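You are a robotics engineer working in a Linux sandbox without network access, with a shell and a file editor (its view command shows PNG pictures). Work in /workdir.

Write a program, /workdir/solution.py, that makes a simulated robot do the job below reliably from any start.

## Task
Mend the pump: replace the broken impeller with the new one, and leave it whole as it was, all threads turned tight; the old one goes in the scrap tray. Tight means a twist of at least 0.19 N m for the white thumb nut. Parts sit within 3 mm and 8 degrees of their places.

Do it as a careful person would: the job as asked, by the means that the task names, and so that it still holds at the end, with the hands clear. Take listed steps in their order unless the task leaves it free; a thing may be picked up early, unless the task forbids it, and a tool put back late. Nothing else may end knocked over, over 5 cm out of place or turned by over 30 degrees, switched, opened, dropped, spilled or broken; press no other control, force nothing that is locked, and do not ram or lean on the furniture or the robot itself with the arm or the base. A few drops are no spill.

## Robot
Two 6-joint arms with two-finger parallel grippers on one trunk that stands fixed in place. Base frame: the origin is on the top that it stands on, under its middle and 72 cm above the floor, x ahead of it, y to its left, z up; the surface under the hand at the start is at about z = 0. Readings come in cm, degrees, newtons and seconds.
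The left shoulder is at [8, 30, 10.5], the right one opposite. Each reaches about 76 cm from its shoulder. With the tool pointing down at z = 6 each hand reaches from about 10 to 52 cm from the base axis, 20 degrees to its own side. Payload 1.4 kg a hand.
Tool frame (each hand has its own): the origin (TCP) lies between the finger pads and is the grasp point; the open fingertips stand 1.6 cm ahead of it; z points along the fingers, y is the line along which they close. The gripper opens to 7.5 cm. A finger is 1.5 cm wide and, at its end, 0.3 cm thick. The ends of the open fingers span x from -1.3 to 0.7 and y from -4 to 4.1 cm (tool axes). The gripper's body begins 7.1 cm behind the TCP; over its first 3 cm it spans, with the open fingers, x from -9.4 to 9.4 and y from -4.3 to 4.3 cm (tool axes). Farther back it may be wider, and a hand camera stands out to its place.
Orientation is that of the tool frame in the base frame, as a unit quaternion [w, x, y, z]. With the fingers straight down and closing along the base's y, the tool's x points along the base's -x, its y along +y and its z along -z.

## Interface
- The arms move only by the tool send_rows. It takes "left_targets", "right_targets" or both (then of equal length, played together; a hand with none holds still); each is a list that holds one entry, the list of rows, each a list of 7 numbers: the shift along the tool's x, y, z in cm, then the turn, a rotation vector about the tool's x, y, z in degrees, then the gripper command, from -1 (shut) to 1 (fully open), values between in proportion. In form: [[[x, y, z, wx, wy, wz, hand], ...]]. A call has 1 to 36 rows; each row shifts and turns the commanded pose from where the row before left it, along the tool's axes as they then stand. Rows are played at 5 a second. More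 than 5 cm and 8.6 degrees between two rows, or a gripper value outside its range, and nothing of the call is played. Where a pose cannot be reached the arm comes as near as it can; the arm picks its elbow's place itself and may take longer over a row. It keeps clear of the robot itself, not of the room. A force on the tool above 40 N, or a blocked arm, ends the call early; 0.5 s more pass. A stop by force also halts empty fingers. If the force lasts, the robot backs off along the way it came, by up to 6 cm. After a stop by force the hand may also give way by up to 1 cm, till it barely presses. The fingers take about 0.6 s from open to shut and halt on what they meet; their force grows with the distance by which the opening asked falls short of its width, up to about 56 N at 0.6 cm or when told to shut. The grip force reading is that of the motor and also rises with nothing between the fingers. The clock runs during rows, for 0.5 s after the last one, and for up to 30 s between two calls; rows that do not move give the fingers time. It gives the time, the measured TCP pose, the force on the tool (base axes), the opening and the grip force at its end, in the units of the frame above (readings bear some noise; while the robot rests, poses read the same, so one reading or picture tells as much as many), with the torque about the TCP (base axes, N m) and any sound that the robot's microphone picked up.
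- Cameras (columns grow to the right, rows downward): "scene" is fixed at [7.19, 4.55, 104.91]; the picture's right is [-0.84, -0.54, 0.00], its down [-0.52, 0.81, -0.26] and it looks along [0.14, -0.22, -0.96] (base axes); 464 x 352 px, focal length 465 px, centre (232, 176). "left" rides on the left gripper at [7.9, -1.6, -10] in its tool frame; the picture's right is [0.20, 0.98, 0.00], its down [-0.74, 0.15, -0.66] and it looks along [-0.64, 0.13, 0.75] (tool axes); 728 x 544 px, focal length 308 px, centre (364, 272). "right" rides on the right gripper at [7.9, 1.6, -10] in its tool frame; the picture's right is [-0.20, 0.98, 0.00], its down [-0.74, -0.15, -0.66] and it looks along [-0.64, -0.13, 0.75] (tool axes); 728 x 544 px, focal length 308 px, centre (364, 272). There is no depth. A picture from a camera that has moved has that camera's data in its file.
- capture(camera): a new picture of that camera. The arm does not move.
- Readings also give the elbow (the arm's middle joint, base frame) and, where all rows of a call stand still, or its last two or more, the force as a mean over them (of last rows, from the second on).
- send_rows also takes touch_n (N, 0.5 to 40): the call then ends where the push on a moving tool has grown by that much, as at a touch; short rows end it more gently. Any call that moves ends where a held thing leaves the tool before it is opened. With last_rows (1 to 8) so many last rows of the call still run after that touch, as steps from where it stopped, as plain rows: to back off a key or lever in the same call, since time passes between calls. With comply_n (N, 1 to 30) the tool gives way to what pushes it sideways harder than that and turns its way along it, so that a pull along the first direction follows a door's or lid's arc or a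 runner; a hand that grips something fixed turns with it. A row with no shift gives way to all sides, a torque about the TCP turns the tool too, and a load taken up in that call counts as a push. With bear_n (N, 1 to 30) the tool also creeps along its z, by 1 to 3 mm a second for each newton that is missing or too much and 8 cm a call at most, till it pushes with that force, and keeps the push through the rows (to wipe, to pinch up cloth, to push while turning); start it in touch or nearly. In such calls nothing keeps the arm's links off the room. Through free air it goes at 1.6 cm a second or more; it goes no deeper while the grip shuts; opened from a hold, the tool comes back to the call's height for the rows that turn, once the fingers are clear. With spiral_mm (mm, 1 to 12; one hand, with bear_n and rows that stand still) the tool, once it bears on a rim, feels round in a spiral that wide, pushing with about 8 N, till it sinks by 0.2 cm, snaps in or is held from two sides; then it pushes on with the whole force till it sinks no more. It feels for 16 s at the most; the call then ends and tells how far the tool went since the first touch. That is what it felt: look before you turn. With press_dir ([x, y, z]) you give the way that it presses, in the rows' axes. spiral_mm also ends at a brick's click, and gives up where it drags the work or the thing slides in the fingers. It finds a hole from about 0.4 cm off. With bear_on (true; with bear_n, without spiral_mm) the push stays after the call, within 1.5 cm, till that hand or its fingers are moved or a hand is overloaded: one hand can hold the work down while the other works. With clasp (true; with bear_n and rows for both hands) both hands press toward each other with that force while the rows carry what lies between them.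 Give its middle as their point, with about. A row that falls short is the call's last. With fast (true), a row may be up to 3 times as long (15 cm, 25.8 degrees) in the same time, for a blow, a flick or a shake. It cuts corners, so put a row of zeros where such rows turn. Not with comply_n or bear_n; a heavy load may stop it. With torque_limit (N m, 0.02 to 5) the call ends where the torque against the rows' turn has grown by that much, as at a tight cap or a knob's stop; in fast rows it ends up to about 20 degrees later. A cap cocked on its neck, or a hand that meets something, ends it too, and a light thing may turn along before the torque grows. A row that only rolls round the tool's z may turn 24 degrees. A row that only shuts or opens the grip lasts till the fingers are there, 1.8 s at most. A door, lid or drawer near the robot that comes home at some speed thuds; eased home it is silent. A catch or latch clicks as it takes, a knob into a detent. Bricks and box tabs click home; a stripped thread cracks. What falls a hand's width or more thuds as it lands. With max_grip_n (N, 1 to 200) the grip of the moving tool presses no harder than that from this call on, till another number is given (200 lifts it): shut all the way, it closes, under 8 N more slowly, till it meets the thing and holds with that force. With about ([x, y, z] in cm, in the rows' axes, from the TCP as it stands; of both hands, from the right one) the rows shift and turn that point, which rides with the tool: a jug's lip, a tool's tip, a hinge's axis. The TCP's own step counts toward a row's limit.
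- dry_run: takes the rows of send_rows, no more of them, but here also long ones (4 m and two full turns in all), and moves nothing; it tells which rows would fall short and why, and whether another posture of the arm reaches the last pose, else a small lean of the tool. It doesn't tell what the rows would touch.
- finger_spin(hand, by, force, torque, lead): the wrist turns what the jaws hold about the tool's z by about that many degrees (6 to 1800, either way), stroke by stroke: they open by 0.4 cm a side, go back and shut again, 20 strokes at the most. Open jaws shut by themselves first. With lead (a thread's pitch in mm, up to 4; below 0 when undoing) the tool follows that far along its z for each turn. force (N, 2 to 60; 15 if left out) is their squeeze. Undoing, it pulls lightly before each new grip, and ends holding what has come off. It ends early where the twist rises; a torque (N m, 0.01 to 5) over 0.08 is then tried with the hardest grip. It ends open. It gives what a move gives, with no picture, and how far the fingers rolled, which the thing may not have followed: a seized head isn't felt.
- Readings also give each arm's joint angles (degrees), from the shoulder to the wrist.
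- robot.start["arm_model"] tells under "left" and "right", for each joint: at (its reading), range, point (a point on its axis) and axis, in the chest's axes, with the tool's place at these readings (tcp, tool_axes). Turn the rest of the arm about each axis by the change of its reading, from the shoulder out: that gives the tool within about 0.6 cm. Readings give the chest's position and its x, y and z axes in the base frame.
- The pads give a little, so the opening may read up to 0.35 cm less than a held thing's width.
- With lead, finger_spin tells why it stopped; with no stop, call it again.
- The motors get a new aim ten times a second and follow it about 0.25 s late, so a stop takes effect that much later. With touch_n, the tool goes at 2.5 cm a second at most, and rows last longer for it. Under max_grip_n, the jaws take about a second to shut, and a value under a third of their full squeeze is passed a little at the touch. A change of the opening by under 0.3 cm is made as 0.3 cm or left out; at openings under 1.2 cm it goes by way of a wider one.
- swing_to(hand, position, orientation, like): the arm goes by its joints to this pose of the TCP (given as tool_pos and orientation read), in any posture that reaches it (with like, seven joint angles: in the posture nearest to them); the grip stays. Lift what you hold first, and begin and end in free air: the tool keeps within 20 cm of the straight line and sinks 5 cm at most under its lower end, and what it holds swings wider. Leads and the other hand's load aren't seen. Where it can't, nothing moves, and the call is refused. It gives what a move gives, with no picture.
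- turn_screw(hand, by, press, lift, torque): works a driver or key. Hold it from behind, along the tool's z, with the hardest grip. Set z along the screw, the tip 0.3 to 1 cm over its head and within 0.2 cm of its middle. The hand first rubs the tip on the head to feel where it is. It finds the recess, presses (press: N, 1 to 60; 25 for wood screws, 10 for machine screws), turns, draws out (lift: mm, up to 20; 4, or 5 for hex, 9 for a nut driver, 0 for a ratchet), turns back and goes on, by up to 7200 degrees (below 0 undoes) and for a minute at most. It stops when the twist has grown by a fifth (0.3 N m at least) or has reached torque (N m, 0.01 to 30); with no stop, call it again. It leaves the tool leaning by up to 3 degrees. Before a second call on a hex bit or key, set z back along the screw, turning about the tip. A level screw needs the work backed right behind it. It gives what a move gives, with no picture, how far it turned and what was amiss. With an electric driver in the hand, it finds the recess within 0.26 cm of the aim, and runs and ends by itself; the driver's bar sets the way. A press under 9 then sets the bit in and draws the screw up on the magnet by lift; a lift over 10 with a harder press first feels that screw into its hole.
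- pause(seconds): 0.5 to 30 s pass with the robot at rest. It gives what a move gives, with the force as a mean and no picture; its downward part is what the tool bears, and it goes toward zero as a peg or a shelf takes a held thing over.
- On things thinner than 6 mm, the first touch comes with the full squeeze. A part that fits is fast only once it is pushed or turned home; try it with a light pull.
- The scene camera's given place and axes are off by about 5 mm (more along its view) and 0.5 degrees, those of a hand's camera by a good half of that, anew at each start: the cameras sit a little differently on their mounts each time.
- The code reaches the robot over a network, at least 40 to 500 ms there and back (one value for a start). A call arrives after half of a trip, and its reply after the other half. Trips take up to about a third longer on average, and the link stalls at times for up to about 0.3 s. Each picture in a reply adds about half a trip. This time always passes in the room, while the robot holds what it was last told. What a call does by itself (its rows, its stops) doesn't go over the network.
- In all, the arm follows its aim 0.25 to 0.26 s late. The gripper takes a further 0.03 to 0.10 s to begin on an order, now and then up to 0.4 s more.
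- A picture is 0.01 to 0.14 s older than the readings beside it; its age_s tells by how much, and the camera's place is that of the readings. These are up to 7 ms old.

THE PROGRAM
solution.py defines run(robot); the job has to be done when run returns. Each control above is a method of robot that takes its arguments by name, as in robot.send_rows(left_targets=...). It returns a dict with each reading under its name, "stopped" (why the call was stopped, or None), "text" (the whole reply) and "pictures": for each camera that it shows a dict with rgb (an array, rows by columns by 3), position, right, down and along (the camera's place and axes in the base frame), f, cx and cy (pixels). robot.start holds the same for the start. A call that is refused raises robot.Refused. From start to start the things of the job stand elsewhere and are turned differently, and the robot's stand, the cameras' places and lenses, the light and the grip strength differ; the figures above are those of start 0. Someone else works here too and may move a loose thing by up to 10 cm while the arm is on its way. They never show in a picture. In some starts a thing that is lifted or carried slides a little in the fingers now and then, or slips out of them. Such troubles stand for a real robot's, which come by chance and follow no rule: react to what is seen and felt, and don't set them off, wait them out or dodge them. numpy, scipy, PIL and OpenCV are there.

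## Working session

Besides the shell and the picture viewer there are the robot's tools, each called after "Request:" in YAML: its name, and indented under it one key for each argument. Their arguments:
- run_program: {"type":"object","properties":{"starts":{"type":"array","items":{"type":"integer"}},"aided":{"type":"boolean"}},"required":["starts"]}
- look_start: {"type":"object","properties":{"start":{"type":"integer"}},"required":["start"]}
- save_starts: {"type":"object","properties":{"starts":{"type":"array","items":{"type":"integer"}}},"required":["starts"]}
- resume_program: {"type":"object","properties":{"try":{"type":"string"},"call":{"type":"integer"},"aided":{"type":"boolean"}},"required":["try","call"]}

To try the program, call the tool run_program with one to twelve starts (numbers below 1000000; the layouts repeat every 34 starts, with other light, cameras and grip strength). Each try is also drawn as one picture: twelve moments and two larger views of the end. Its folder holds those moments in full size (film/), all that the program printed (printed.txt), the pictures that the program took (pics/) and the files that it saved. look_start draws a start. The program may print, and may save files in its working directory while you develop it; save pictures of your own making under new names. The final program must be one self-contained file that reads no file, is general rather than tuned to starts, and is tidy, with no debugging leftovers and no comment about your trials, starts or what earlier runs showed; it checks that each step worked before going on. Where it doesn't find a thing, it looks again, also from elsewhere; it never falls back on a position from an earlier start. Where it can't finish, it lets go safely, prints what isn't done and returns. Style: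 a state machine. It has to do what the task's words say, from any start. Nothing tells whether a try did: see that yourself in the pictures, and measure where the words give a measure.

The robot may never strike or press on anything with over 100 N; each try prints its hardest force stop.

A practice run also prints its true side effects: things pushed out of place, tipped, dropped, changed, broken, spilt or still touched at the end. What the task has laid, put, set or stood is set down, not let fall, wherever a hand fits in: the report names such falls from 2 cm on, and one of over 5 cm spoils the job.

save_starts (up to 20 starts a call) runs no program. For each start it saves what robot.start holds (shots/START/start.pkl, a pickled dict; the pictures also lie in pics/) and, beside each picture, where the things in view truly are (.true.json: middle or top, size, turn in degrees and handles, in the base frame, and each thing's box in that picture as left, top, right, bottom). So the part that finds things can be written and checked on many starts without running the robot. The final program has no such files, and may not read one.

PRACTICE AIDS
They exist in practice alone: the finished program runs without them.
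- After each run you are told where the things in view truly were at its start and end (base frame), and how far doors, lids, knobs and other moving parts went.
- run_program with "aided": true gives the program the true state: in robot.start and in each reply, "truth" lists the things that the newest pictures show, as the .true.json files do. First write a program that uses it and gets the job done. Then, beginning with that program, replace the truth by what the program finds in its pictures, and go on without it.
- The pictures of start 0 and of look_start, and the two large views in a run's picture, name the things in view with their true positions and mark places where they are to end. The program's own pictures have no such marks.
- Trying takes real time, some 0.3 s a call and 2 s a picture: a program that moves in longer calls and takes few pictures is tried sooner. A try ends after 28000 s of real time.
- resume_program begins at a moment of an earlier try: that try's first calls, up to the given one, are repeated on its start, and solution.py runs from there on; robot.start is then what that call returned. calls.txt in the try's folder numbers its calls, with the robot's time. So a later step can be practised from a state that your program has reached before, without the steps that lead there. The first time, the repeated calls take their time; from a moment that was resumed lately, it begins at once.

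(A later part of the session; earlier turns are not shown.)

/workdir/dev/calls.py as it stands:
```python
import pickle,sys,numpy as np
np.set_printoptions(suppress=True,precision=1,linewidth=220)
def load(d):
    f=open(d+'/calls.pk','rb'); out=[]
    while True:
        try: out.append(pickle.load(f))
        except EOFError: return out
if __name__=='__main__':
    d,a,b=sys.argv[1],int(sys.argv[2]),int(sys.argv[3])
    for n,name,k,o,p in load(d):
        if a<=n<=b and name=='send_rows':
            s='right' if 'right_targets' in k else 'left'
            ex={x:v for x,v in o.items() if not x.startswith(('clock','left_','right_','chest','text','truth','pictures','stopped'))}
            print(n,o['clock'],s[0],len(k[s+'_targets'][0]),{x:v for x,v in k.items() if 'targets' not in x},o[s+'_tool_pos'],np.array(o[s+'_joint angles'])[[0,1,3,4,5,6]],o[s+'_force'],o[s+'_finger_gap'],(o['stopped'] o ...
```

```bash
cd /workdir && ls runs/026_start344 | head -50; grep -n "STATE\|TRACE\|Trouble\|out of reach" runs/026_start344/log.txt | cut -c1-220 | head -60; cat dev/hook.py
```

```text
calls.pk
calls.txt
film
film.png
log.txt
pics
printed.txt
solution.py
state_000_survey.pk
state_001_get_ready.pk
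state_011_fetch_spare.pk
state_011_put_in_order.pk
state_011_take_off_nut.pk
state_044_take_off_nut.pk
state_077_take_off_nut.pk
state_110_take_off_cover.pk
state_110_take_off_nut.pk
state_127_take_off_cap.pk
state_143_scrap_old_impeller.pk
state_160_fit_new_impeller.pk
state_177_back_off.pk
state_179_fit_new_impeller.pk
state_179_put_in_order.pk
state_181_back_off.pk
state_182_fit_new_impeller.pk
state_182_put_in_order.pk
state_184_back_off.pk
state_186_fit_new_impeller.pk
state_186_put_in_order.pk
state_188_back_off.pk
state_190_fit_new_impeller.pk
state_190_put_in_order.pk
state_192_back_off.pk
state_194_fit_new_impeller.pk
state_194_put_in_order.pk
state_196_back_off.pk
state_198_fit_new_impeller.pk
state_198_put_in_order.pk
state_200_give_up.pk
v007_first.pkl
v007_first.png
v009_first.pkl
v009_first.png
v011_first.pkl
v011_first.png
v014_pump.pkl
v014_pump.png
v019_pump.pkl
v019_pump.png
v025_pump.pkl
141:fit_new_impeller: the right arm was stopped: right hand out of reach, approached as far as the arm can
145:fit_new_impeller: the right arm was stopped: right hand out of reach, approached as far as the arm can
149:fit_new_impeller: the right arm was stopped: right hand out of reach, approached as far as the arm can
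153:fit_new_impeller: the right arm was stopped: right hand out of reach, approached as far as the arm can
157:fit_new_impeller: the right arm was stopped: right hand out of reach, approached as far as the arm can
161:fit_new_impeller: the right arm was stopped: right hand out of reach, approached as far as the arm can
165:fit_new_impeller: the right arm was stopped: right hand out of reach, approached as far as the arm can
import pickle as _pk
np.set_printoptions(suppress=True,precision=2,linewidth=220)
def f6(T): return '(%.2f %.2f %.2f | %.1f %.1f %.1f)'%(*T[:3,3],*(np.degrees([np.arctan2(-T[1,2],abs(T[2,2])),np.arctan2(T[0,2],abs(T[2,2]))])),yaw_of(T if T[2,2]>0 else T@FLIP))
_STD=('clock','left_','right_','chest','text','truth','pictures','stopped',"right joints","left joints")
def st(a,tag=''):
    r=a.reply; ex={k:v for k,v in r.items() if not k.startswith(_STD)}
    print(f"{tag} t={r['clock']} #{_N[0]} tool={f6(a.tool)} F={a.force} Tq={a.torque} gap={a.gap} gf={r[a.side+'_finger_force']} J={a.joints[[3,5]]} stop={r['stopped']} {ex or ''}")
_N=[0]; _LOG=[]
class Spy:
    def __init__(s,r): s._r=r; s.start=r.start; s.Refused=r.Refused; s.truth=r.start.get('truth')
    def __getattr__(s,n):
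        f=getattr(s._r,n)
        def g(**k):
            _N[0]+=1; o=f(**k)
            _pk.dump((_N[0],n,k,{a:b for a,b in o.items() if a not in('pictures','text')},{c:{a:b for a,b in p.items() if a!='rgb'} for c,p in o.get('pictures',{}).items()}),open('calls.pk','ab'))
            if o.get('truth'): s.truth=o['truth']
            return o
        return g
def tr(robot,*names):
    print('   truth:','; '.join(f"{t['name']} {t['centre']} y{t['yaw']} t{t.get('tilt')}" for t in robot.truth if 'centre' in t and any(n in t['name'] for n in names)))
def draw(v,items,sc=2):
    im=cv2.resize(v.rgb,None,fx=sc,fy=sc,interpolation=cv2.INTER_CUBIC)
    for o,T in items:
        _,u,n=v.trace(o,T)
        for p in u: cv2.circle(im,(int(round((p[0]+.5)*sc-.5)),int(round((p[1]+.5)*sc-.5))),1,(255,0,255),-1)
    return im
def keep(v,tag,**k):
    _pk.dump(dict(picture=dict(rgb=v.rgb,f=v.f,cx=v.centre[0]+.5,cy=v.centre[1]+.5),camera=v.camera,tool=v.tool,gap=v.gap,**k),open(f'v{_N[0]:03d}_{tag}.pkl','wb'))
    cv2.imwrite(f'v{_N[0]:03d}_{tag}.png',v.rgb[...,::-1])
def loadv(f):
    d=_pk.load(open(f,'rb')); return View(d['picture'],d['camera'],d['tool'],d['gap']),d
def save(n,im): cv2.imwrite(n,im[...,::-1])
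_SPY=[None]
def _spy(): return _SPY[0]
Spy.__reduce_ex__=lambda s,p:(_spy,())
def tshort(names=None,near=None):
    T=_SPY[0].truth or []
    return ' '.join(f"{t['name'].split()[-1] if 'impeller' not in t['name'] else t['name'][:3]}{t['centre']}y{t['yaw']:.0f}t{t.get('tilt')}".replace(', ',',') for t in T if 'centre' in t and 'leaflet' not in t['name'] and (near is None or norm(np.array(t['centre'][:2])-near[:2])<3.0))
KEEP=[True]
def log(tag,x=None,fit=None,shape=None):
    if isinstance(x,View):
        print(f"  #{_N[0]} see {tag} {fit.score:.2f} n={fit.count} {f6(fit.place)} | {tshort(near=fit.place[:3,3])}" if fit else f"  #{_N[0]} pic {tag}")
        if KEEP[0]: keep(x,tag.replace(' ','_'),P=fit.place if fit else None)
    elif isinstance(x,Arm):
        r=x.reply; G=x.tool@inv(LEANING); C=x.aim@inv(LEANING)
        ex={k:v for k,v in r.items() if not k.startswith(_STD)}
        print(f"  #{_N[0]} t={r['clock']} {tag} {f6(G)} lag={C[:3,3]-G[:3,3]} F={x.force} Tz={x.torque[2]} gap={x.gap} {(r['stopped'] or '')[:70]} {ex or ''} | {tshort(near=G[:3,3])}")
    elif isinstance(x,Exception):
        if not isinstance(x,Trouble):
            import traceback; print('BUG',traceback.format_exc())
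    elif type(x).__name__=='Job':
        print(f"== {x.state.__name__} #{_N[0]} t={x.main.arm.reply['clock']}"); checkpoint(x,x.state.__name__,False)
    else: print(f"  #{_N[0]} {tag}",'' if x is None else x)
def checkpoint(obj,tag,say=True):
    import sys,types
    m=sys.modules['sol']=types.ModuleType('sol')
    for n,o in list(globals().items()):
        if isinstance(o,(type,types.FunctionType)) and o.__module__ in('<run_path>','sol'): o.__module__='sol'; setattr(m,n,o)
    _pk.dump((obj,_N[0]),open(f'state_{_N[0]:03d}_{tag}.pk','wb'))
def restore(robot,blob):
    import base64,zlib,io
    class U(_pk.Unpickler):
        def find_class(s,m,n): return globals()[{'Worker':'Fitter'}.get(n,n)] if m=='sol' else super().find_class(m,n)
    obj,_N[0]=U(io.BytesIO(zlib.decompress(base64.b64decode(blob)))).load(); return obj
def upgrade(job):
    for w in job.workers: w.arm.robot.start['pictures'].setdefault(w.arm.side,next(iter(w.arm.robot.start['pictures'].values()),None))
    for w in job.workers:
        a=w.arm
        if not hasattr(a,'datum'):
            ahead=pointing_down(*(a.base+(34,0)),11.4,0); a.datum=a.influence(a.solve(ahead),ahead[:3,3])*np.c_[[1,1,0,0,0,0]]
        if 'folded' not in vars(w): w.folded=w.parked
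        if not hasattr(a,'checked'):
            a.checked=a.mount is not None; a.mount=a.given_mount if a.mount is None else a.mount
            w.waiting=a.body(a.solve(w.folded_pose(w.rest_azimuth)))
    return job
```

```bash
cd /workdir && sed -n 122,150p runs/026_start344/log.txt | cut -c1-260; python3 dev/calls.py runs/026_start344 174 182 | cut -c1-400
```

```text
  #148 see pump 0.86 n=201 (23.43 -13.88 0.04 | 0.0 0.0 -131.9) | body[23.1,-13.9,5.2]y-132t0 bro[23.1,-13.9,8.0]y-132t0
  #151 t=438.1 shut (23.42 -13.87 8.12 | 0.1 -0.0 42.6) lag=[ 0.16 -0.23 -0.05] F=[0.8 0.8 1.6] Tz=0.08 gap=1.68   | body[23.1,-13.9,5.2]y-132t0 bro[23.2,-13.9,8.0]y-132t1
  #152 t=440.0 drawn (23.46 -13.84 8.74 | 0.0 0.3 42.3) lag=[-0.03 -0.05  0.05] F=[-1.6 -1.5 -2.1] Tz=0.0 gap=1.68   | body[23.1,-13.9,5.2]y-132t0 bro[23.2,-13.8,8.6]y-132t1
  #154 see load 0.66 n=70 (23.66 -13.74 12.89 | 0.2 -0.1 -132.1) | body[23.1,-13.9,5.2]y-132t0 bro[23.3,-13.8,14.4]y-132t1
  #154   firm (0.5, 0.52, array([ 0.02,  0.08, -0.07,  0.03,  0.03,  0.  ]))
  #156 see load 0.70 n=69 (22.50 -39.34 2.61 | 0.1 0.9 -164.7) | bro[22.5,-39.4,4.2]y-165t1 tray[23.9,-41.5,1.3]y-112t0
  #156   firm (0.5, 0.51, array([ 0.08,  0.04, -0.08,  0.04, -0.01, -0.01]))
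  #156 scrap tray (0.79, 0.83, array([[  0.26,  -0.97,   0.  ,  24.5 ],
       [  0.97,   0.26,   0.  , -41.5 ],
       [  0.  ,   0.  ,   1.  ,   0.  ],
       [  0.  ,   0.  ,   0.  ,   1.  ]]))
  #158 t=454.2 touch (22.54 -39.39 2.13 | 0.2 0.9 9.9) lag=[0. 0. 0.] F=[-0.9 -0.1  2.9] Tz=-0.01 gap=1.68 stopped in row 10 (right hand): the force on the tool changed by as mu  | bro[22.6,-39.4,2.0]y-165t1 tray[23.9,-41.5,1.3]y-112t0
  #160 see old impeller 0.79 n=95 (22.60 -39.51 0.37 | -0.8 0.1 -164.6) | bro[22.6,-39.5,1.9]y-166t0 tray[23.9,-41.5,1.3]y-112t0
== fit_new_impeller #160 t=456.7
  #160 retrieve (np.float64(85.57798691204316), 27, 0, -9.738022716014555, 12, 16, array([12.,  5.]))
  #164 see new impeller 0.72 n=150 (26.33 14.33 0.78 | 0.2 0.1 74.1) | new[25.8,14.2,1.9]y-107t0 tray[25.8,14.2,0.6]y-107t0
  #166 see new impeller 0.73 n=154 (26.30 14.19 0.50 | 0.1 0.6 73.9) | new[25.8,14.2,1.9]y-107t0 tray[25.8,14.2,0.6]y-107t0
  #169 t=485.7 shut (26.32 14.22 2.11 | 12.0 -1.0 85.3) lag=[-0.61  0.14 -0.4 ] F=[-1.6 -3.1 -0.2] Tz=0.03 gap=1.65   | new[26.0,14.2,1.9]y-107t0 tray[25.8,14.2,0.6]y-107t0
  #173 t=496.5 touch (12.51 5.05 2.55 | 0.9 1.9 -10.3) lag=[0. 0. 0.] F=[-0.5 -1.4 -0.9] Tz=-0.01 gap=1.65 stopped in row 10 (right hand): the force on the tool changed by as mu  | new[12.4,4.8,2.1]y156t12
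fit_new_impeller: the right arm was stopped: right hand out of reach, approached as far as the arm can
== back_off #177 t=502.9
== put_in_order #179 t=505.3
== fit_new_impeller #179 t=505.3
fit_new_impeller: the right arm was stopped: right hand out of reach, approached as far as the arm can
== back_off #181 t=507.7
== put_in_order #182 t=508.8
== fit_new_impeller #182 t=508.8
fit_new_impeller: the right arm was stopped: right hand out of reach, approached as far as the arm can
== back_off #184 t=511.3
174 499.0 r 8 {} [11.11, 6.15, 6.9] [ 80.6  18.5  94.5  64.2 102.   90.5] [-0.4, -0.3, -2.3] 3.25  {"right joints allow a turn about the tool's z of": [20.0, -180.0]}
175 500.4 r 3 {} [10.37, 6.15, 6.89] [ 82.3  18.6  94.4  64.6 103.1  91.1] [-0.6, 0.8, 0.1] 4.23  {"right joints allow a turn about the tool's z of": [20.0, -40.0]}
176 501.4 r 1 {} [10.38, 6.13, 6.89] [ 82.3  18.6  94.4  64.7 103.2  91.1] [0.4, 0.9, -0.8] 4.23  {"right joints allow a turn about the tool's z of": [20.0, -40.0]}
177 502.9 r 17 {'fast': True} [9.93, 2.97, 7.9] [ 82.6  11.1 101.6  61.9 103.3  75.6] [0.4, 3.4, 0.9] 4.23  {'right hand out of reach, approached as far as the arm can': "row 4 (row 4: the arm would meet the robot's body; short by 1.0 cm and 6.0 degrees)", "right joints allow a turn about the tool's z of": 
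178 504.0 r 1 {} [10.04, 2.98, 7.81] [ 82.5  10.8 102.2  61.  103.3  74.8] [0.5, 3.6, 1.0] 5.74  {"right joints allow a turn about the tool's z of": [40.0, 0.0]}
179 505.3 r 3 {'touch_n': 20} [10.03, 2.97, 7.81] [ 82.5  10.8 102.2  61.  103.3  74.8] [1.2, 3.5, 0.4] 5.74  {"right joints allow a turn about the tool's z of": [40.0, 0.0]}
180 506.4 r 1 {} [10.04, 3.13, 7.93] [ 82.5  10.9 101.9  61.  103.3  74.7] [-0.9, 0.4, 1.3] 4.23  {"right joints allow a turn about the tool's z of": [40.0, 0.0]}
181 507.7 r 16 {'fast': True} [9.97, 3.16, 7.95] [ 82.7  10.9 101.9  61.  103.4  74.7] [0.9, 1.6, 1.0] 4.23  {'right hand out of reach, approached as far as the arm can': "row 3 (row 3: the arm would meet the robot's body; short by 2.3 cm and 12.0 degrees)", "right joints allow a turn about the tool's z of":
182 508.8 r 1 {} [9.93, 3.18, 7.95] [ 82.7  10.9 101.9  60.9 103.4  74.7] [0.1, 1.1, 1.1] 5.74  {"right joints allow a turn about the tool's z of": [40.0, 0.0]}
```

```bash
cd /workdir && grep -n "^==\|^[a-z_]*:" runs/026_start379/log.txt | cut -c1-200 | head -40;  sed -n 8,50p runs/026_start379/log.txt | cut -c1-240
```

```text
1:== survey #0 t=0.0
12:== get_ready #1 t=0.0
17:== put_in_order #12 t=34.8
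18:== fetch_spare #12 t=34.8
32:== take_off_nut #38 t=94.7
62:take_off_nut: the fingers did not get thumb nut 1
63:== back_off #82 t=245.9
64:== put_in_order #84 t=249.7
65:== take_off_nut #84 t=249.7
68:take_off_nut: the fingers did not get thumb nut 1
69:== back_off #90 t=264.1
70:== put_in_order #92 t=267.3
71:== take_off_nut #92 t=267.3
72:take_off_nut: the right arm was stopped: right hand out of reach, approached as far as the arm can
73:== back_off #94 t=269.5
74:== put_in_order #96 t=271.7
75:== take_off_nut #96 t=271.7
76:take_off_nut: the right arm was stopped: right hand out of reach, approached as far as the arm can
77:== back_off #98 t=273.8
78:== put_in_order #100 t=275.6
79:== take_off_nut #100 t=275.6
80:take_off_nut: the right arm was stopped: right hand out of reach, approached as far as the arm can
81:== back_off #102 t=277.8
82:== put_in_order #104 t=279.9
83:== take_off_nut #104 t=279.9
84:take_off_nut: the right arm was stopped: right hand out of reach, approached as far as the arm can
85:== back_off #106 t=282.1
86:== put_in_order #108 t=284.1
87:== take_off_nut #108 t=284.1
88:take_off_nut: the right arm was stopped: right hand out of reach, approached as far as the arm can
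89:== give_up #110 t=286.2
       [ 0.94,  0.34,  0.  , 21.5 ],
       [ 0.  ,  0.  ,  1.  ,  0.  ],
       [ 0.  ,  0.  ,  0.  ,  1.  ]]))
  #1 scene leaflet [(0.89, '(48.41 -2.87 0.05 | 0.1 0.3 -6.4)')]
== get_ready #1 t=0.0
  #6 fingers (0.93, array([-0.17,  0.12, -0.11]))
  #8 see first 0.89 n=352 (17.84 -6.70 -0.08 | -2.4 2.8 -84.4) | body[17.7,-4.7,5.2]y-85t0 cover[18.8,-4.6,10.0]y-85t0 cap[17.7,-4.7,10.3]y-85t0 bro[17.7,-4.7,8.0]y-85t0
  #10 see first 0.87 n=354 (18.29 -5.01 0.05 | -0.2 0.3 -84.2) | body[17.7,-4.7,5.2]y-85t0 cover[18.8,-4.6,10.0]y-85t0 cap[17.7,-4.7,10.3]y-85t0 bro[17.7,-4.7,8.0]y-85t0
  #12 see first 0.90 n=330 (18.11 -4.85 0.01 | 0.1 0.1 -84.2) | body[17.7,-4.7,5.2]y-85t0 cover[18.8,-4.6,10.0]y-85t0 cap[17.7,-4.7,10.3]y-85t0 bro[17.7,-4.7,8.0]y-85t0
== put_in_order #12 t=34.8
== fetch_spare #12 t=34.8
  #19 fingers (0.96, array([-0.38, -0.14,  0.22]))
  #22 see new impeller 0.83 n=157 (25.40 22.29 0.30 | 0.2 1.2 66.5) | new[25.6,22.2,1.9]y-113t0 tray[25.6,22.2,0.6]y-113t0
  #24 see new impeller 0.72 n=151 (25.67 22.07 0.31 | 0.6 0.6 66.6) | new[25.6,22.2,1.9]y-113t0 tray[25.6,22.2,0.6]y-113t0
  #27 t=66.0 shut (25.75 21.85 2.01 | -0.0 -0.2 -61.5) lag=[ 0.03 -0.06  0.  ] F=[1.4 1.1 4.6] Tz=-0.03 gap=1.67   | new[25.5,22.1,1.9]y-113t0 tray[25.6,22.2,0.6]y-113t0
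  #30 see load 0.72 n=116 (31.11 0.56 2.52 | -0.0 0.5 77.9) | new[31.0,0.7,3.8]y-101t1
  #30   firm (0.53, 0.56, array([ 0.  , -0.03,  0.05,  0.02,  0.03, -0.56]))
  #32 t=77.7 touch (31.42 0.46 1.84 | -0.3 0.1 -49.5) lag=[0. 0. 0.] F=[ 0.9 -0.7  2.6] Tz=0.0 gap=1.71 stopped in row 11 (left hand): the force on the tool changed by as muc  | new[31.1,0.6,1.5]y-101t1
  #34 see new impeller 0.83 n=155 (31.20 0.62 0.40 | 0.3 0.1 78.2) | new[31.1,0.6,1.5]y-101t0
  #38 berth [ 36. -13.]
  #38 berth [16.5  9.5]
  #38 berth [ 39. -25.]
  #38 berth [ 25.5 -17.5]
  #38 berth [40.5 -1. ]
== take_off_nut #38 t=94.7
  #41 see pump 0.87 n=266 (18.14 -4.83 -0.01 | -0.1 0.0 -84.5) | body[17.7,-4.7,5.2]y-85t0 cover[18.8,-4.6,10.0]y-85t0 cap[17.7,-4.7,10.3]y-85t0 bro[17.7,-4.7,8.0]y-85t0
  #44 t=111.7 stroke (23.62 -4.34 8.57 | -0.5 -0.4 144.7) lag=[-0.06 -0.03  0.22] F=[-2.2 -0.5 -0.4] Tz=-0.05 gap=2.36   | nut[23.1,-4.2,9.3]y103t0
  #46 see pump 0.69 n=303 (18.02 -4.92 0.06 | -0.2 0.2 -84.6) | body[17.7,-4.6,5.2]y-85t0 cover[18.8,-4.6,10.0]y-85t0 cap[17.7,-4.6,10.3]y-85t0 bro[17.7,-4.6,8.0]y-85t0
  #47 t=120.3 stroke (23.51 -4.31 8.67 | -0.3 -0.4 144.7) lag=[-0.08 -0.12  0.23] F=[-0.8 -1.2  0.2] Tz=-0.05 gap=2.39   | nut[23.1,-4.2,9.4]y-68t0
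  #48 t=127.4 stroke (23.63 -4.39 8.75 | -0.4 -0.4 144.7) lag=[-0.2  -0.05  0.2 ] F=[-0.7 -0.8  0.8] Tz=-0.1 gap=2.39   | nut[23.1,-4.2,9.4]y116t0
  #49 t=134.1 stroke (23.63 -4.36 8.84 | -0.3 -0.4 144.6) lag=[-0.18 -0.07  0.16] F=[0.  0.  0.6] Tz=-0.06 gap=2.36   | nut[23.1,-4.2,9.5]y-57t0
  #50 t=140.9 stroke (23.61 -4.34 8.86 | -0.3 -0.5 144.6) lag=[-0.17 -0.09  0.2 ] F=[-0.8  0.   0.8] Tz=-0.05 gap=2.36   | nut[23.1,-4.2,9.5]y124t0
  #52 see pump 0.60 n=307 (18.04 -4.93 0.04 | -0.2 0.1 -84.7) | body[17.7,-4.6,5.2]y-85t0 cover[18.8,-4.6,10.0]y-85t0 cap[17.7,-4.6,10.3]y-85t0 bro[17.7,-4.6,8.0]y-85t0
  #53 t=152.3 stroke (23.64 -4.41 8.88 | -0.4 -0.4 144.7) lag=[-0.18 -0.04  0.21] F=[-0.7 -0.4  0.9] Tz=-0.05 gap=2.33   | nut[23.1,-4.2,9.6]y-51t0
  #54 t=159.0 stroke (23.63 -4.39 8.92 | -0.0 -0.3 144.5) lag=[-0.18 -0.06  0.22] F=[1.5 1.1 2.4] Tz=-0.04 gap=2.36   | nut[23.1,-4.2,9.6]y125t0
  #55 t=165.7 stroke (23.62 -4.39 8.91 | -0.4 -0.5 144.8) lag=[-0.17 -0.06  0.27] F=[-1.4 -1.3 -0.4] Tz=-0.09 gap=2.33   | nut[23.1,-4.2,9.7]y-49t0
  #56 t=172.5 stroke (23.65 -4.45 9.02 | -0.4 -0.3 144.7) lag=[-0.19 -0.01  0.22] F=[-0.5  0.9  1. ] Tz=-0.06 gap=2.36   | nut[23.1,-4.2,9.7]y123t0
  #58 see pump 0.63 n=308 (18.09 -4.88 0.06 | 0.1 0.3 -84.8) | body[17.7,-4.6,5.2]y-86t0 cover[18.8,-4.6,10.0]y-86t0 cap[17.7,-4.6,10.3]y-86t0 bro[17.7,-4.7,8.0]y-85t0
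  #59 t=181.8 stroke (23.69 -4.42 9.04 | -0.6 -0.5 144.6) lag=[-0.17 -0.03  0.29] F=[-1.9 -1.2  0.7] Tz=-0.05 gap=2.39   | nut[23.1,-4.2,9.8]y-62t0
  #60 t=183.1 pull (23.70 -4.44 9.04 | -0.6 -0.5 145.4) lag=[-0.17 -0.07  0.37] F=[-2.2 -0.7 -0.2] Tz=-0.09 gap=2.39   | nut[23.1,-4.2,9.8]y-61t0
  #62 t=190.8 stroke (23.62 -4.37 9.15 | -0.4 -0.2 145.1) lag=[-0.09 -0.08  0.21] F=[-2.3 -0.3  0. ] Tz=-0.03 gap=2.39   | nut[23.1,-4.2,9.8]y117t0
  #63 t=192.1 pull (23.61 -4.38 9.18 | -0.4 0.0 145.8) lag=[-0.07 -0.13  0.35] F=[-4.1 -3.5 -5.9] Tz=-0.04 gap=2.39   | nut[23.1,-4.2,9.8]y118t0
  #65 t=199.7 stroke (23.63 -4.42 9.21 | -0.2 -0.2 144.9) lag=[-0.11 -0.04  0.2 ] F=[-2.  -1.9 -0.2] Tz=-0.04 gap=2.36   | nut[23.1,-4.2,9.9]y-54t0
```

```bash
cd /workdir && sed -n 50,72p runs/026_start379/log.txt | cut -c1-240; python3 dev/calls.py runs/026_start379 60 96 | cut -c1-330
```

```text
  #65 t=199.7 stroke (23.63 -4.42 9.21 | -0.2 -0.2 144.9) lag=[-0.11 -0.04  0.2 ] F=[-2.  -1.9 -0.2] Tz=-0.04 gap=2.36   | nut[23.1,-4.2,9.9]y-54t0
  #66 t=201.0 pull (23.61 -4.42 9.40 | -0.2 -0.1 145.5) lag=[-0.07 -0.1   0.19] F=[-2.5 -1.4 -2.1] Tz=-0.03 gap=2.36   | nut[23.1,-4.2,10.0]y-53t0
  #68 t=208.6 stroke (23.64 -4.36 9.25 | -0.4 -0.2 145.0) lag=[-0.12 -0.09  0.19] F=[-1.7 -2.7  0. ] Tz=-0.05 gap=2.36   | nut[23.1,-4.2,9.9]y133t0
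  #69 t=209.9 pull (23.59 -4.35 9.40 | -0.3 -0.1 145.7) lag=[-0.05 -0.16  0.23] F=[-0.4 -0.7  0.3] Tz=-0.04 gap=2.36   | nut[23.1,-4.2,10.0]y134t1
  #72 see pump 0.63 n=308 (18.04 -4.90 0.09 | -0.1 0.2 -84.7) | body[17.7,-4.7,5.2]y-86t0 cover[18.8,-4.6,10.0]y-86t0 cap[17.7,-4.7,10.3]y-86t0 bro[17.7,-4.7,8.0]y-86t0
  #73 t=219.5 stroke (23.54 -4.35 9.23 | -0.3 -0.2 144.9) lag=[-0.07 -0.1   0.23] F=[-2.3 -2.2 -0.1] Tz=-0.04 gap=2.39   | nut[23.1,-4.2,9.9]y-41t0
  #74 t=220.8 pull (23.52 -4.35 9.29 | -0.2 -0.3 145.8) lag=[-0.04 -0.15  0.32] F=[-0.6 -2.2 -1.3] Tz=-0.03 gap=2.39   | nut[23.1,-4.2,9.9]y-40t0
  #76 t=228.3 stroke (23.38 -4.25 9.20 | 0.3 0.3 144.9) lag=[ 0.09 -0.19  0.27] F=[-1.5 -0.4 -0.7] Tz=-0.01 gap=2.36   | nut[23.1,-4.3,9.9]y-48t1
  #77 t=229.6 pull (23.39 -4.25 9.36 | 0.3 0.2 145.5) lag=[ 0.1  -0.26  0.22] F=[-2.5 -0.6 -2.3] Tz=-0.03 gap=2.36   | nut[23.1,-4.3,10.0]y-47t1
  #79 t=237.0 stroke (23.37 -4.47 9.21 | -0.5 -0.0 145.0) lag=[0.1  0.02 0.26] F=[-2.9 -2.7 -1.8] Tz=-0.01 gap=2.2   | nut[24.1,-5.3,9.9]y17t3
  #80 t=238.3 pull (23.41 -4.46 9.35 | -0.4 0.0 145.6) lag=[ 0.08 -0.04  0.25] F=[-2.3 -2.7 -2.4] Tz=-0.05 gap=2.2   | nut[24.1,-5.2,10.0]y17t3
  #82 t=245.9 stroke (23.42 -4.41 9.27 | -0.3 0.3 145.1) lag=[ 0.04 -0.04  0.2 ] F=[-3.1 -2.6 -1.3] Tz=-0.01 gap=0.0  {'heard': 'thud'} | nut[24.0,-5.3,9.9]y17t3
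take_off_nut: the fingers did not get thumb nut 1
== back_off #82 t=245.9
== put_in_order #84 t=249.7
== take_off_nut #84 t=249.7
  #87 see pump 0.74 n=265 (17.89 -4.82 0.04 | 0.0 -0.0 -83.5) | body[17.6,-4.7,5.2]y-84t0 cover[18.7,-4.6,10.0]y-84t0 cap[17.6,-4.7,10.3]y-84t0 bro[17.6,-4.7,8.0]y-84t0
  #90 t=264.1 stroke (23.17 -4.03 9.26 | -0.2 -0.1 155.0) lag=[ 0.1  -0.21  0.15] F=[-1.3 -1.3 -1.3] Tz=-0.07 gap=0.0   | nut[24.0,-5.3,9.9]y17t3
take_off_nut: the fingers did not get thumb nut 1
== back_off #90 t=264.1
== put_in_order #92 t=267.3
== take_off_nut #92 t=267.3
take_off_nut: the right arm was stopped: right hand out of reach, approached as far as the arm can
60 183.1 r 3 {} [24.18, -5.81, 10.78] [ 52.5  10.3  96.1  78.   74.2 -92.7] [-2.2, -0.7, -0.2] 2.39  {"right joints allow a turn about the tool's z of": [220.0, -20.0]}
61 183.9 r 1 {} [24.19, -5.81, 10.76] [ 52.5  10.3  96.1  77.9  74.2 -92.7] [-0.8, 2.1, 0.2] 2.39  {"right joints allow a turn about the tool's z of": [220.0, -20.0]}
62 190.8 r 28 {'fast': True} [24.11, -5.75, 10.89] [ 52.5  10.2  96.   78.   73.9 -92.3] [-2.3, -0.3, 0.0] 2.39  {"right joints allow a turn about the tool's z of": [220.0, -20.0]}
63 192.1 r 3 {} [24.11, -5.75, 10.92] [ 52.4  10.4  95.7  78.5  73.7 -93.2] [-4.1, -3.5, -5.9] 2.39  {"right joints allow a turn about the tool's z of": [220.0, -20.0]}
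64 193.0 r 1 {} [24.12, -5.73, 10.89] [ 52.4  10.4  95.8  78.4  73.7 -93.3] [0.0, 1.1, 0.7] 2.39  {"right joints allow a turn about the tool's z of": [220.0, -20.0]}
65 199.7 r 28 {'fast': True} [24.12, -5.8, 10.95] [ 52.4  10.1  96.   78.1  73.8 -92.3] [-2.0, -1.9, -0.2] 2.36  {"right joints allow a turn about the tool's z of": [220.0, -20.0]}
66 201.0 r 3 {} [24.1, -5.8, 11.14] [ 52.4  10.1  95.5  78.7  73.7 -92.9] [-2.5, -1.4, -2.1] 2.36  {"right joints allow a turn about the tool's z of": [220.0, -20.0]}
67 201.9 r 1 {} [24.1, -5.78, 11.08] [ 52.4  10.1  95.6  78.5  73.7 -93. ] [-0.8, 0.0, 1.6] 2.36  {"right joints allow a turn about the tool's z of": [220.0, -20.0]}
68 208.6 r 28 {'fast': True} [24.13, -5.74, 10.99] [ 52.5  10.3  95.6  78.4  73.9 -92.3] [-1.7, -2.7, 0.0] 2.36  {"right joints allow a turn about the tool's z of": [220.0, -20.0]}
69 209.9 r 3 {} [24.09, -5.72, 11.14] [ 52.5  10.2  95.4  78.8  73.9 -92.9] [-0.4, -0.7, 0.3] 2.36  {"right joints allow a turn about the tool's z of": [220.0, -20.0]}
70 210.8 r 1 {} [24.02, -5.76, 11.0] [ 52.6  10.   96.   78.2  73.9 -92.9] [3.6, 2.0, 4.2] 2.36  {"right joints allow a turn about the tool's z of": [220.0, -20.0]}
71 214.5 r 14 {'fast': True} [23.25, -5.26, 10.96] [ 54.   10.6  95.3  79.9 102.7  98.2] [-1.6, -2.9, -1.4] 3.84  {"right joints allow a turn about the tool's z of": [10.0, -230.0]}
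73 219.5 r 17 {'fast': True} [24.03, -5.73, 10.97] [ 52.6  10.1  95.9  78.   73.9 -92. ] [-2.3, -2.2, -0.1] 2.39  {"right joints allow a turn about the tool's z of": [220.0, -20.0]}
74 220.8 r 3 {} [24.02, -5.73, 11.03] [ 52.6  10.1  95.8  78.4  73.8 -92.8] [-0.6, -2.2, -1.3] 2.39  {"right joints allow a turn about the tool's z of": [220.0, -20.0]}
75 221.6 r 1 {} [24.01, -5.75, 10.92] [ 52.6  10.   96.1  78.1  73.8 -92.9] [2.8, 2.2, 2.7] 2.39  {"right joints allow a turn about the tool's z of": [220.0, -20.0]}
76 228.3 r 28 {'fast': True} [23.89, -5.65, 10.94] [ 52.5   9.9  96.2  77.8  73.1 -92.1] [-1.5, -0.4, -0.7] 2.36  {"right joints allow a turn about the tool's z of": [220.0, -20.0]}
77 229.6 r 3 {} [23.9, -5.64, 11.1] [ 52.5   9.9  95.9  78.3  73.2 -92.7] [-2.5, -0.6, -2.3] 2.36  {"right joints allow a turn about the tool's z of": [220.0, -20.0]}
78 230.5 r 1 {} [23.86, -5.56, 11.09] [ 52.7   9.8  95.9  78.2  73.2 -92.7] [-0.1, 0.8, 1.8] 2.36  {"right joints allow a turn about the tool's z of": [220.0, -20.0]}
79 237.0 r 28 {'fast': True} [23.87, -5.85, 10.96] [ 52.7   9.9  96.2  78.3  73.8 -92.1] [-2.9, -2.7, -1.8] 2.2  {"right joints allow a turn about the tool's z of": [220.0, -20.0]}
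80 238.3 r 3 {} [23.91, -5.84, 11.09] [ 52.7  10.   95.7  78.8  73.8 -92.7] [-2.3, -2.7, -2.4] 2.2  {"right joints allow a turn about the tool's z of": [220.0, -20.0]}
81 239.2 r 1 {} [23.84, -5.95, 10.99] [ 52.6   9.9  96.1  78.7  73.8 -92.7] [0.5, 0.8, 1.3] 2.2  {"right joints allow a turn about the tool's z of": [220.0, -20.0]}
82 245.9 r 28 {'fast': True} [23.93, -5.79, 11.01] [ 52.5  10.1  95.8  78.5  73.6 -92.3] [-3.1, -2.6, -1.3] 0.0  {"right joints allow a turn about the tool's z of": [220.0, -20.0], 'heard': 'thud'}
83 247.0 r 1 {} [23.92, -5.77, 11.02] [ 52.5  10.1  95.8  78.6  73.5 -92.9] [-2.1, -2.5, -1.1] 1.49  {"right joints allow a turn about the tool's z of": [220.0, -20.0]}
84 249.7 r 10 {'touch_n': 20} [23.91, -5.73, 14.87] [ 52.6  10.5  86.6  87.4  73.5 -93. ] [-1.9, -2.3, -1.9] 1.49  {"right joints allow a turn about the tool's z of": [0.0, -20.0]}
85 250.9 r 1 {} [23.97, -5.78, 14.88] [ 52.4  10.4  86.6  87.4  73.4 -93. ] [1.5, 0.3, 1.0] 4.0  {"right joints allow a turn about the tool's z of": [0.0, -20.0]}
86 254.9 r 16 {'fast': True} [23.2, -5.91, 13.92] [53.3  5.  95.2 69.1 87.3 -2.6] [2.3, 2.1, 1.6] 4.0  {"right joints allow a turn about the tool's z of": [120.0, -120.0]}
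88 257.8 r 8 {'fast': True} [22.98, -5.02, 12.32] [ 54.7  10.5  92.4  83.  102.6  98.7] [-1.9, -3.4, -1.5] 4.0  {"right joints allow a turn about the tool's z of": [10.0, -230.0]}
89 259.1 r 3 {} [22.82, -5.16, 11.07] [ 54.7  10.6  95.2  80.7 102.6  98.9] [0.5, 0.6, 1.2] 4.0  {"right joints allow a turn about the tool's z of": [10.0, -230.0]}
90 264.1 r 21 {'fast': True} [23.72, -5.4, 11.03] [  53.3   11.    94.8   80.8   73.9 -101.7] [-1.3, -1.3, -1.3] 0.0  {"right joints allow a turn about the tool's z of": [230.0, -10.0]}
91 265.0 r 1 {} [23.75, -5.45, 11.04] [  53.2   11.    94.8   80.9   73.9 -102.2] [-0.2, 0.4, 0.6] 1.49  {"right joints allow a turn about the tool's z of": [230.0, -10.0]}
92 267.3 r 11 {'touch_n': 20} [23.72, -5.44, 13.93] [  53.3   11.    88.1   87.5   73.9 -102.3] [-1.9, -2.6, -1.4] 1.49  {'right hand out of reach, approached as far as the arm can': 'row 8 (row 8: joint 4 at its end (1 is at the shoulder); short by 0.6 cm and 0.0 degrees)', "right joints allow a turn about the tool's z
93 268.4 r 1 {} [23.75, -5.45, 13.93] [  53.2   11.    88.1   87.5   73.9 -102.4] [-2.1, -1.4, -1.6] 4.0  {"right joints allow a turn about the tool's z of": [30.0, -10.0]}
94 269.5 r 17 {'fast': True} [23.72, -5.46, 13.95] [  53.2   11.    88.1   87.5   73.8 -102.4] [-1.4, -0.5, -0.5] 4.0  {'right hand out of reach, approached as far as the arm can': 'row 1 (row 1: joint 4 at its end (1 is at the shoulder); short by 1.2 cm and 0.0 degrees)', "right joints allow a turn about the tool's z
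95 270.6 r 1 {} [23.68, -5.41, 13.97] [  53.4   10.9   88.1   87.5   73.9 -102.3] [1.2, 2.5, -0.3] 5.49  {"right joints allow a turn about the tool's z of": [30.0, -10.0]}
96 271.7 r 5 {'touch_n': 20} [23.65, -5.41, 14.14] [  53.4   10.9   87.8   87.8   73.9 -102.3] [0.7, -0.8, -1.7] 5.49  {'right hand out of reach, approached as far as the arm can': 'row 2 (row 2: joint 4 at its end (1 is at the shoulder); short by 0.6 cm and 0.0 degrees)', "right joints allow a turn about the tool's z
```

```bash
cd /workdir && grep -n "^==\|^[a-z_]*:" runs/026_start372/log.txt | cut -c1-200 | head -20; awk '/^== take_off_nut/{c++} c==3' runs/026_start372/log.txt | cut -c1-240 | head -50
```

```text
1:== survey #0 t=0.0
12:== get_ready #1 t=0.0
17:== put_in_order #11 t=28.6
18:== fetch_spare #11 t=28.6
32:== take_off_nut #41 t=87.7
56:== take_off_nut #74 t=199.0
80:== take_off_nut #107 t=306.3
103:take_off_nut: the fingers did not get thumb nut 3
104:== back_off #140 t=417.1
105:== put_in_order #142 t=420.7
106:== take_off_nut #142 t=420.7
109:take_off_nut: the fingers did not get thumb nut 3
110:== back_off #148 t=434.0
111:== put_in_order #150 t=437.5
112:== take_off_nut #150 t=437.5
115:take_off_nut: the fingers did not get thumb nut 3
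116:== back_off #156 t=450.7
117:== put_in_order #158 t=454.2
118:== take_off_nut #158 t=454.2
121:take_off_nut: the fingers did not get thumb nut 3
== take_off_nut #107 t=306.3
  #110 see pump 0.85 n=228 (18.78 -9.46 0.11 | 0.3 -0.3 -147.0) | body[18.7,-9.9,5.2]y-146t0 cover[19.3,-10.8,10.0]y-146t0 cap[18.7,-9.9,10.3]y-146t0
  #113 t=320.2 stroke (13.54 -10.10 8.76 | -0.1 0.1 168.4) lag=[-0.04  0.16  0.08] F=[-0.5  0.7 -0.1] Tz=-0.06 gap=2.34   | nut[13.3,-10.2,9.3]y32t0
  #115 see pump 0.74 n=261 (18.87 -9.79 0.12 | -0.2 -0.2 -147.1) | body[18.7,-9.9,5.2]y-146t0 cover[19.3,-10.8,10.0]y-146t0 cap[18.7,-9.9,10.3]y-146t0
  #116 t=328.1 stroke (13.43 -10.13 8.79 | 0.0 0.4 168.2) lag=[0.13 0.1  0.17] F=[-1.  -0.1 -0.3] Tz=-0.08 gap=2.34   | nut[13.3,-10.2,9.3]y-149t0
  #117 t=334.9 stroke (13.36 -10.10 8.95 | 0.1 0.8 168.5) lag=[0.2  0.07 0.07] F=[-1.3  0.8 -0.8] Tz=-0.06 gap=2.34   | nut[13.3,-10.2,9.4]y31t0
  #118 t=341.4 stroke (13.38 -10.13 8.87 | -0.1 0.5 168.2) lag=[0.18 0.1  0.18] F=[-1.5 -0.1  0.7] Tz=-0.09 gap=2.34   | nut[13.3,-10.2,9.4]y-153t0
  #119 t=347.8 stroke (13.40 -10.11 9.01 | -0.0 0.6 168.4) lag=[0.17 0.09 0.11] F=[-1.2  0.8 -1. ] Tz=-0.08 gap=2.38   | nut[13.3,-10.2,9.5]y25t0
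  #121 see pump 0.64 n=270 (18.88 -9.74 0.06 | -0.2 0.2 -147.0) | body[18.7,-9.9,5.2]y-146t0 cover[19.3,-10.8,10.0]y-146t0 cap[18.7,-9.9,10.3]y-146t0
  #122 t=355.7 stroke (13.40 -10.13 8.99 | 0.2 0.7 168.4) lag=[0.22 0.14 0.1 ] F=[-2.2  0.9  2.9] Tz=-0.05 gap=2.38   | nut[13.3,-10.2,9.5]y-156t0
  #123 t=362.1 stroke (13.38 -10.14 8.99 | 0.2 0.7 168.4) lag=[0.25 0.14 0.15] F=[-1.2  0.1  0.1] Tz=-0.04 gap=2.38   | nut[13.3,-10.2,9.6]y22t0
  #124 t=368.5 stroke (13.37 -10.13 9.07 | 0.3 1.0 168.2) lag=[0.25 0.13 0.12] F=[-2.1  1.   0.4] Tz=-0.06 gap=2.38   | nut[13.3,-10.2,9.6]y-160t0
  #125 t=374.9 stroke (13.40 -10.11 9.10 | 0.2 0.6 168.2) lag=[0.22 0.12 0.14] F=[-0.3 -0.3 -0.2] Tz=-0.06 gap=2.38   | nut[13.3,-10.2,9.7]y17t0
  #127 see pump 0.65 n=262 (18.92 -9.82 0.08 | -0.2 0.0 -147.1) | body[18.7,-9.9,5.2]y-146t0 cover[19.3,-10.8,10.0]y-146t0 cap[18.7,-9.9,10.3]y-146t0
  #128 t=382.8 stroke (13.47 -10.14 9.21 | 0.4 1.1 168.5) lag=[0.16 0.1  0.11] F=[-1.9  1.4  1.2] Tz=-0.03 gap=2.38   | nut[13.3,-10.2,9.7]y-165t0
  #129 t=389.4 stroke (13.37 -10.13 9.23 | 0.4 0.7 168.8) lag=[0.27 0.08 0.13] F=[-2.1 -1.5  0.4] Tz=-0.05 gap=2.38   | nut[13.3,-10.2,9.8]y13t0
  #130 t=390.8 pull (13.41 -10.14 9.27 | 0.1 1.2 169.5) lag=[0.33 0.11 0.36] F=[-4.7 -3.  -7. ] Tz=-0.03 gap=2.34   | nut[13.3,-10.2,9.8]y13t0
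  #132 t=398.4 stroke (13.35 -10.12 9.28 | 0.2 0.8 168.3) lag=[0.29 0.08 0.13] F=[-0.9 -0.5 -0.1] Tz=-0.05 gap=2.34   | nut[13.3,-10.2,9.8]y-170t0
  #133 t=399.7 pull (13.37 -10.16 9.32 | 0.3 0.9 169.4) lag=[0.38 0.13 0.36] F=[-3.3 -2.4 -9.7] Tz=-0.06 gap=2.34   | nut[13.3,-10.2,9.8]y-169t0
  #135 t=406.9 stroke (13.75 -9.88 9.39 | 0.8 0.0 168.9) lag=[-0.12 -0.19  0.07] F=[-1.7 -2.1 -0.9] Tz=-0.03 gap=2.34   | nut[13.8,-10.0,10.1]y9t2
  #136 t=408.3 pull (13.65 -10.08 9.53 | 0.3 0.1 169.6) lag=[0.09 0.01 0.24] F=[-0.2 -1.3 -1.5] Tz=0.0 gap=2.34   | nut[13.7,-10.2,10.2]y9t1
  #139 see pump 0.62 n=273 (18.87 -9.78 0.09 | -0.2 -0.1 -147.0) | body[18.7,-9.9,5.2]y-146t0 cover[19.3,-10.8,10.0]y-146t0 cap[18.7,-9.9,10.3]y-146t0
  #140 t=417.1 stroke (13.87 -10.08 9.35 | 0.1 -0.9 168.9) lag=[-0.28  0.04  0.12] F=[-1.5 -1.9 -0.9] Tz=-0.02 gap=0.0   | 
take_off_nut: the fingers did not get thumb nut 3
== back_off #140 t=417.1
== put_in_order #142 t=420.7
```

```bash
cd /workdir && grep -n "^==\|^[a-z_]*:" runs/026_start60/log.txt | cut -c1-160 | head -40; awk '/^== screw_on_nut/{c++} c>=2' runs/026_start60/log.txt | cut -c1-300 | head -40
```

```text
1:== survey #0 t=0.0
12:== get_ready #1 t=0.0
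17:== put_in_order #12 t=34.8
18:== fetch_spare #12 t=34.8
24:== take_off_nut #12 t=34.8
51:== take_off_nut #49 t=160.1
78:== take_off_nut #86 t=286.1
104:== take_off_nut #121 t=410.8
105:== take_off_cover #121 t=410.8
116:== take_off_cap #138 t=444.8
129:== scrap_old_impeller #155 t=477.3
145:== fit_new_impeller #173 t=512.2
171:== fit_cap #198 t=579.5
192:== fit_cover #215 t=612.1
205:fit_cover: the cover has slid in the fingers
206:== back_off #239 t=655.6
207:== put_in_order #240 t=659.5
212:== fit_cover #246 t=672.5
232:== screw_on_nut #267 t=709.8
271:== screw_on_nut #324 t=860.6
276:screw_on_nut: the thumb nut 2 is not where it was
277:== back_off #327 t=867.1
278:== put_in_order #329 t=873.2
282:== screw_on_nut #332 t=878.7
288:screw_on_nut: the thumb nut 2 is not where it was
289:== back_off #335 t=887.8
290:== put_in_order #337 t=894.6
294:== screw_on_nut #340 t=900.3
299:screw_on_nut: the thumb nut 2 is not where it was
300:== back_off #343 t=909.5
301:== put_in_order #345 t=915.9
305:== screw_on_nut #348 t=921.2
310:screw_on_nut: the thumb nut 2 is not where it was
311:== back_off #351 t=930.1
312:== put_in_order #353 t=936.6
316:== screw_on_nut #356 t=942.1
322:screw_on_nut: the thumb nut 2 is not where it was
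323:== back_off #359 t=950.9
324:== put_in_order #361 t=957.5
328:== screw_on_nut #364 t=963.0
== screw_on_nut #324 t=860.6
  #327   warmth (0.09, 0.06)
  #327   made out [(0.69, 0.08, 0, array([18. , -0.6])), (0.38, 0.08, 90, array([17. , -1.9])), (0.37, 0.08, 90, array([17. , -1.6])), (0.53, 1.04, 38, array([17.7, -0.8])), (0.51, 1.04, 38, array([17.8, -1. ])), (0.44, 0.94, 180, array([18. , -0.6]))]
  #327   warmth (0.1, 0.06)
  #327 pic thumb nut 2
screw_on_nut: the thumb nut 2 is not where it was
== back_off #327 t=867.1
== put_in_order #329 t=873.2
  #332   made out [(0.84, 0.5, 90, array([ 3.4, -6.3])), (0.71, 0.06, 0, array([18.1, -0.6])), (0.71, 0.06, 0, array([18.1, -0.6])), (0.44, 0.06, 38, array([18.1, -1.5])), (0.51, 0.36, 38, array([18.1, -1. ])), (0.54, 0.5, 90, array([ 4.2, -5.4]))]
  #332   warmth (-0.0, 0.37)
  #332 see search 0.83 n=60 (18.12 -0.58 -0.08 | -0.0 0.0 -9.3) | nut[17.8,-0.8,0.8]y-56t0
== screw_on_nut #332 t=878.7
  #335   warmth (0.12, 0.21)
  #335   made out [(0.62, 0.09, 0, array([18. , -0.6])), (0.44, 0.09, 90, array([16.9, -1.6])), (0.56, 0.99, 38, array([17.6, -0.9])), (0.54, 0.99, 38, array([17.7, -1. ])), (0.53, 0.99, 38, array([17.6, -0.8])), (0.46, 0.92, 180, array([18. , -0.6]))]
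  #335   warmth (0.12, 0.21)
  #335   warmth (0.14, 0.21)
  #335 pic thumb nut 2
screw_on_nut: the thumb nut 2 is not where it was
== back_off #335 t=887.8
== put_in_order #337 t=894.6
  #340   made out [(0.71, 0.07, 0, array([18.1, -0.6])), (0.7, 0.07, 0, array([18.1, -0.6])), (0.7, 0.5, 90, array([ 4.3, -5.3])), (0.44, 0.08, 38, array([17.8, -1.6])), (0.5, 0.36, 38, array([18. , -1.2])), (0.52, 0.5, 38, array([22.8, -9.3]))]
  #340   warmth (-0.0, 0.38)
  #340 see search 0.82 n=60 (18.09 -0.61 -0.07 | -0.0 0.0 -9.3) | nut[17.8,-0.8,0.8]y-56t0
== screw_on_nut #340 t=900.3
  #343   warmth (0.12, 0.22)
  #343   made out [(0.73, 0.09, 0, array([18. , -0.6])), (0.59, 1.01, 38, array([17.5, -0.8])), (0.56, 1.01, 38, array([17.5, -0.8])), (0.56, 1.01, 38, array([17.7, -1. ])), (0.5, 0.92, 180, array([17.9, -0.6])), (0.4, 1.03, 90, array([17.4, -1. ]))]
  #343   warmth (0.12, 0.22)
  #343 pic thumb nut 2
screw_on_nut: the thumb nut 2 is not where it was
== back_off #343 t=909.5
== put_in_order #345 t=915.9
  #348   made out [(0.7, 0.08, 0, array([18.1, -0.6])), (0.7, 0.08, 0, array([18.1, -0.6])), (0.8, 0.5, 90, array([ 3.3, -6.3])), (0.44, 0.09, 38, array([17.8, -1.6])), (0.51, 0.41, 38, array([18. , -1.1])), (0.42, 0.09, 38, array([18.1, -1.6]))]
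  #348   warmth (-0.0, 0.37)
  #348 see search 0.80 n=60 (18.10 -0.60 -0.05 | -0.0 -0.0 -9.3) | nut[17.8,-0.8,0.8]y-56t0
== screw_on_nut #348 t=921.2
  #351   warmth (0.12, 0.23)
  #351   made out [(0.7, 0.08, 0, array([18. , -0.5])), (0.41, 0.09, 90, array([16.9, -1.5])), (0.57, 1.03, 38, array([17.6, -0.8])), (0.56, 1.03, 38, array([17.7, -0.9])), (0.55, 1.02, 38, array([17.6, -0.8])), (0.46, 0.93, 180, array([18. , -0.6]))]
  #351   warmth (0.12, 0.23)
  #351 pic thumb nut 2
screw_on_nut: the thumb nut 2 is not where it was
```

```bash
cd /workdir && awk '/^== screw_on_nut/{c++} c>=1' runs/026_start375/log.txt | cut -c1-330 | head -32
```

```text
== screw_on_nut #331 t=729.7
  #334   warmth (0.33, 0.54)
  #334 see thumb nut 1 0.63 n=60 (16.52 8.18 0.26 | -0.0 -0.0 -24.1) | nut[15.6,7.8,0.8]y122t0
  #336   warmth (0.34, 0.5)
  #336 see thumb nut 1 0.80 n=60 (16.43 8.24 0.28 | -0.0 -0.1 -24.1) | nut[15.6,7.8,0.8]y122t0
  #343 t=747.2 shut (16.27 8.38 0.58 | 0.7 0.2 -5.6) lag=[ 0.29  0.34 -0.44] F=[-0.3  0.9  6.6] Tz=-0.02 gap=2.38   | nut[15.6,7.9,0.8]y123t0
  #346 see load 0.77 n=39 (23.31 -5.76 13.78 | -0.5 -0.2 41.2) | nut[22.9,-5.8,14.6]y-172t0
  #346   firm (0.61, 0.65, array([-0.07, -0.13,  0.18,  0.02,  0.  ,  0.  ]))
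  #346 see pump 0.85 n=190 (18.52 -6.48 0.02 | 0.2 -0.0 -78.4) | body[18.2,-6.4,5.2]y-78t0 new[18.2,-6.4,8.0]y-140t0 cover[19.2,-6.2,10.0]y-78t0 cap[18.2,-6.4,10.3]y-79t0
  #355 see load 0.82 n=39 (23.62 -5.64 9.64 | 0.2 0.1 95.0) | nut[23.3,-5.5,10.4]y-118t1
  #355   firm (0.64, 0.68, array([ 0.08, -0.23,  0.25,  0.02,  0.01,  0.  ]))
  #355 see pump 0.84 n=187 (18.57 -6.66 0.08 | -0.3 -0.4 -78.4) | body[18.2,-6.4,5.2]y-78t0 new[18.2,-6.4,8.0]y-140t0 cover[19.2,-6.2,10.0]y-78t0 cap[18.2,-6.4,10.3]y-79t0
  #355 lined (array([-0.11,  0.19,  1.06,  0.04, -0.22, -0.04]), 765.1)
  #362 see load 0.79 n=39 (23.50 -5.67 9.63 | 0.2 0.0 95.4) | nut[23.2,-5.6,10.4]y-118t1
  #362   firm (0.64, 0.68, array([ 0.09, -0.24,  0.25,  0.02,  0.01,  0.  ]))
  #362 see pump 0.84 n=187 (18.54 -6.63 0.06 | -0.5 -0.5 -78.3) | body[18.2,-6.4,5.2]y-78t0 new[18.2,-6.4,8.0]y-140t0 cover[19.2,-6.2,10.0]y-78t0 cap[18.2,-6.4,10.3]y-79t0
  #362 lined (array([-0.19,  0.28,  1.08,  0.02, -0.24,  0.37]), 773.9)
  #369 see load 0.85 n=39 (23.45 -5.46 9.60 | 0.1 0.1 95.2) | nut[23.2,-5.4,10.4]y-118t1
  #369   firm (0.65, 0.67, array([ 0.09, -0.24,  0.25,  0.02,  0.01, -0.  ]))
  #369 see pump 0.84 n=187 (18.51 -6.63 0.03 | -0.5 -0.5 -78.2) | body[18.2,-6.4,5.2]y-78t0 new[18.2,-6.4,8.0]y-140t0 cover[19.2,-6.2,10.0]y-78t0 cap[18.2,-6.4,10.3]y-79t0
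  #369 lined (array([ 0.01,  0.26,  1.07,  0.09, -0.09, -0.02]), 782.9)
  #371 see load 0.87 n=39 (23.54 -5.62 9.58 | 0.1 0.2 94.9) | nut[23.2,-5.4,10.3]y-118t1
  #371   firm (0.68, 0.68, array([ 0.09, -0.25,  0.26,  0.02,  0.01, -0.  ]))
  #371 see pump 0.84 n=186 (18.60 -6.71 0.06 | -0.5 -0.4 -78.5) | body[18.2,-6.4,5.2]y-78t0 new[18.2,-6.4,8.0]y-140t0 cover[19.2,-6.2,10.0]y-78t0 cap[18.2,-6.4,10.3]y-79t0
  #371 lined (array([-0.04,  0.29,  1.02,  0.21, -0.09, -0.03]), 784.7)
  #372 t=787.3 press (23.57 -5.48 9.35 | -0.4 0.7 113.3) lag=[ 0.27  0.21 -0.17] F=[-1.1 -0.3  3.6] Tz=-0.01 gap=2.34   | nut[23.1,-5.6,10.1]y-118t1
  #372 height 0.75
  #373 t=804.5 press (23.30 -5.46 9.15 | 0.2 5.0 112.1) lag=[ 0.15 -0.   -0.33] F=[-7.  -0.5  9.9] Tz=0.02 gap=2.38  {'the right tool went since the first touch': [-0.33, 0.04, -0.19]} | nut[22.7,-5.6,9.9]y-119t6
  #373 height 0.55
  #374 t=807.5 started (24.26 -4.45 8.96 | 3.7 2.0 -5.1) lag=[-0.9  -1.36 -0.41] F=[-3.5  0.  10.5] Tz=0.06 gap=2.38   | nut[23.6,-4.4,9.7]y124t5
  #375 t=809.0 pull (24.31 -4.45 9.10 | 3.8 1.9 -5.9) lag=[-0.92 -1.46  0.17] F=[-4.2 -0.5 -5.1] Tz=0.03 gap=2.38   | nut[23.6,-4.4,9.8]y123t4
  #378 see pump 0.74 n=225 (18.32 -6.71 0.11 | -0.1 0.3 -78.0) | body[18.2,-6.4,5.2]y-78t0 new[18.2,-6.4,8.0]y-140t0 cover[19.2,-6.3,10.0]y-79t0 cap[18.2,-6.4,10.3]y-79t0
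```

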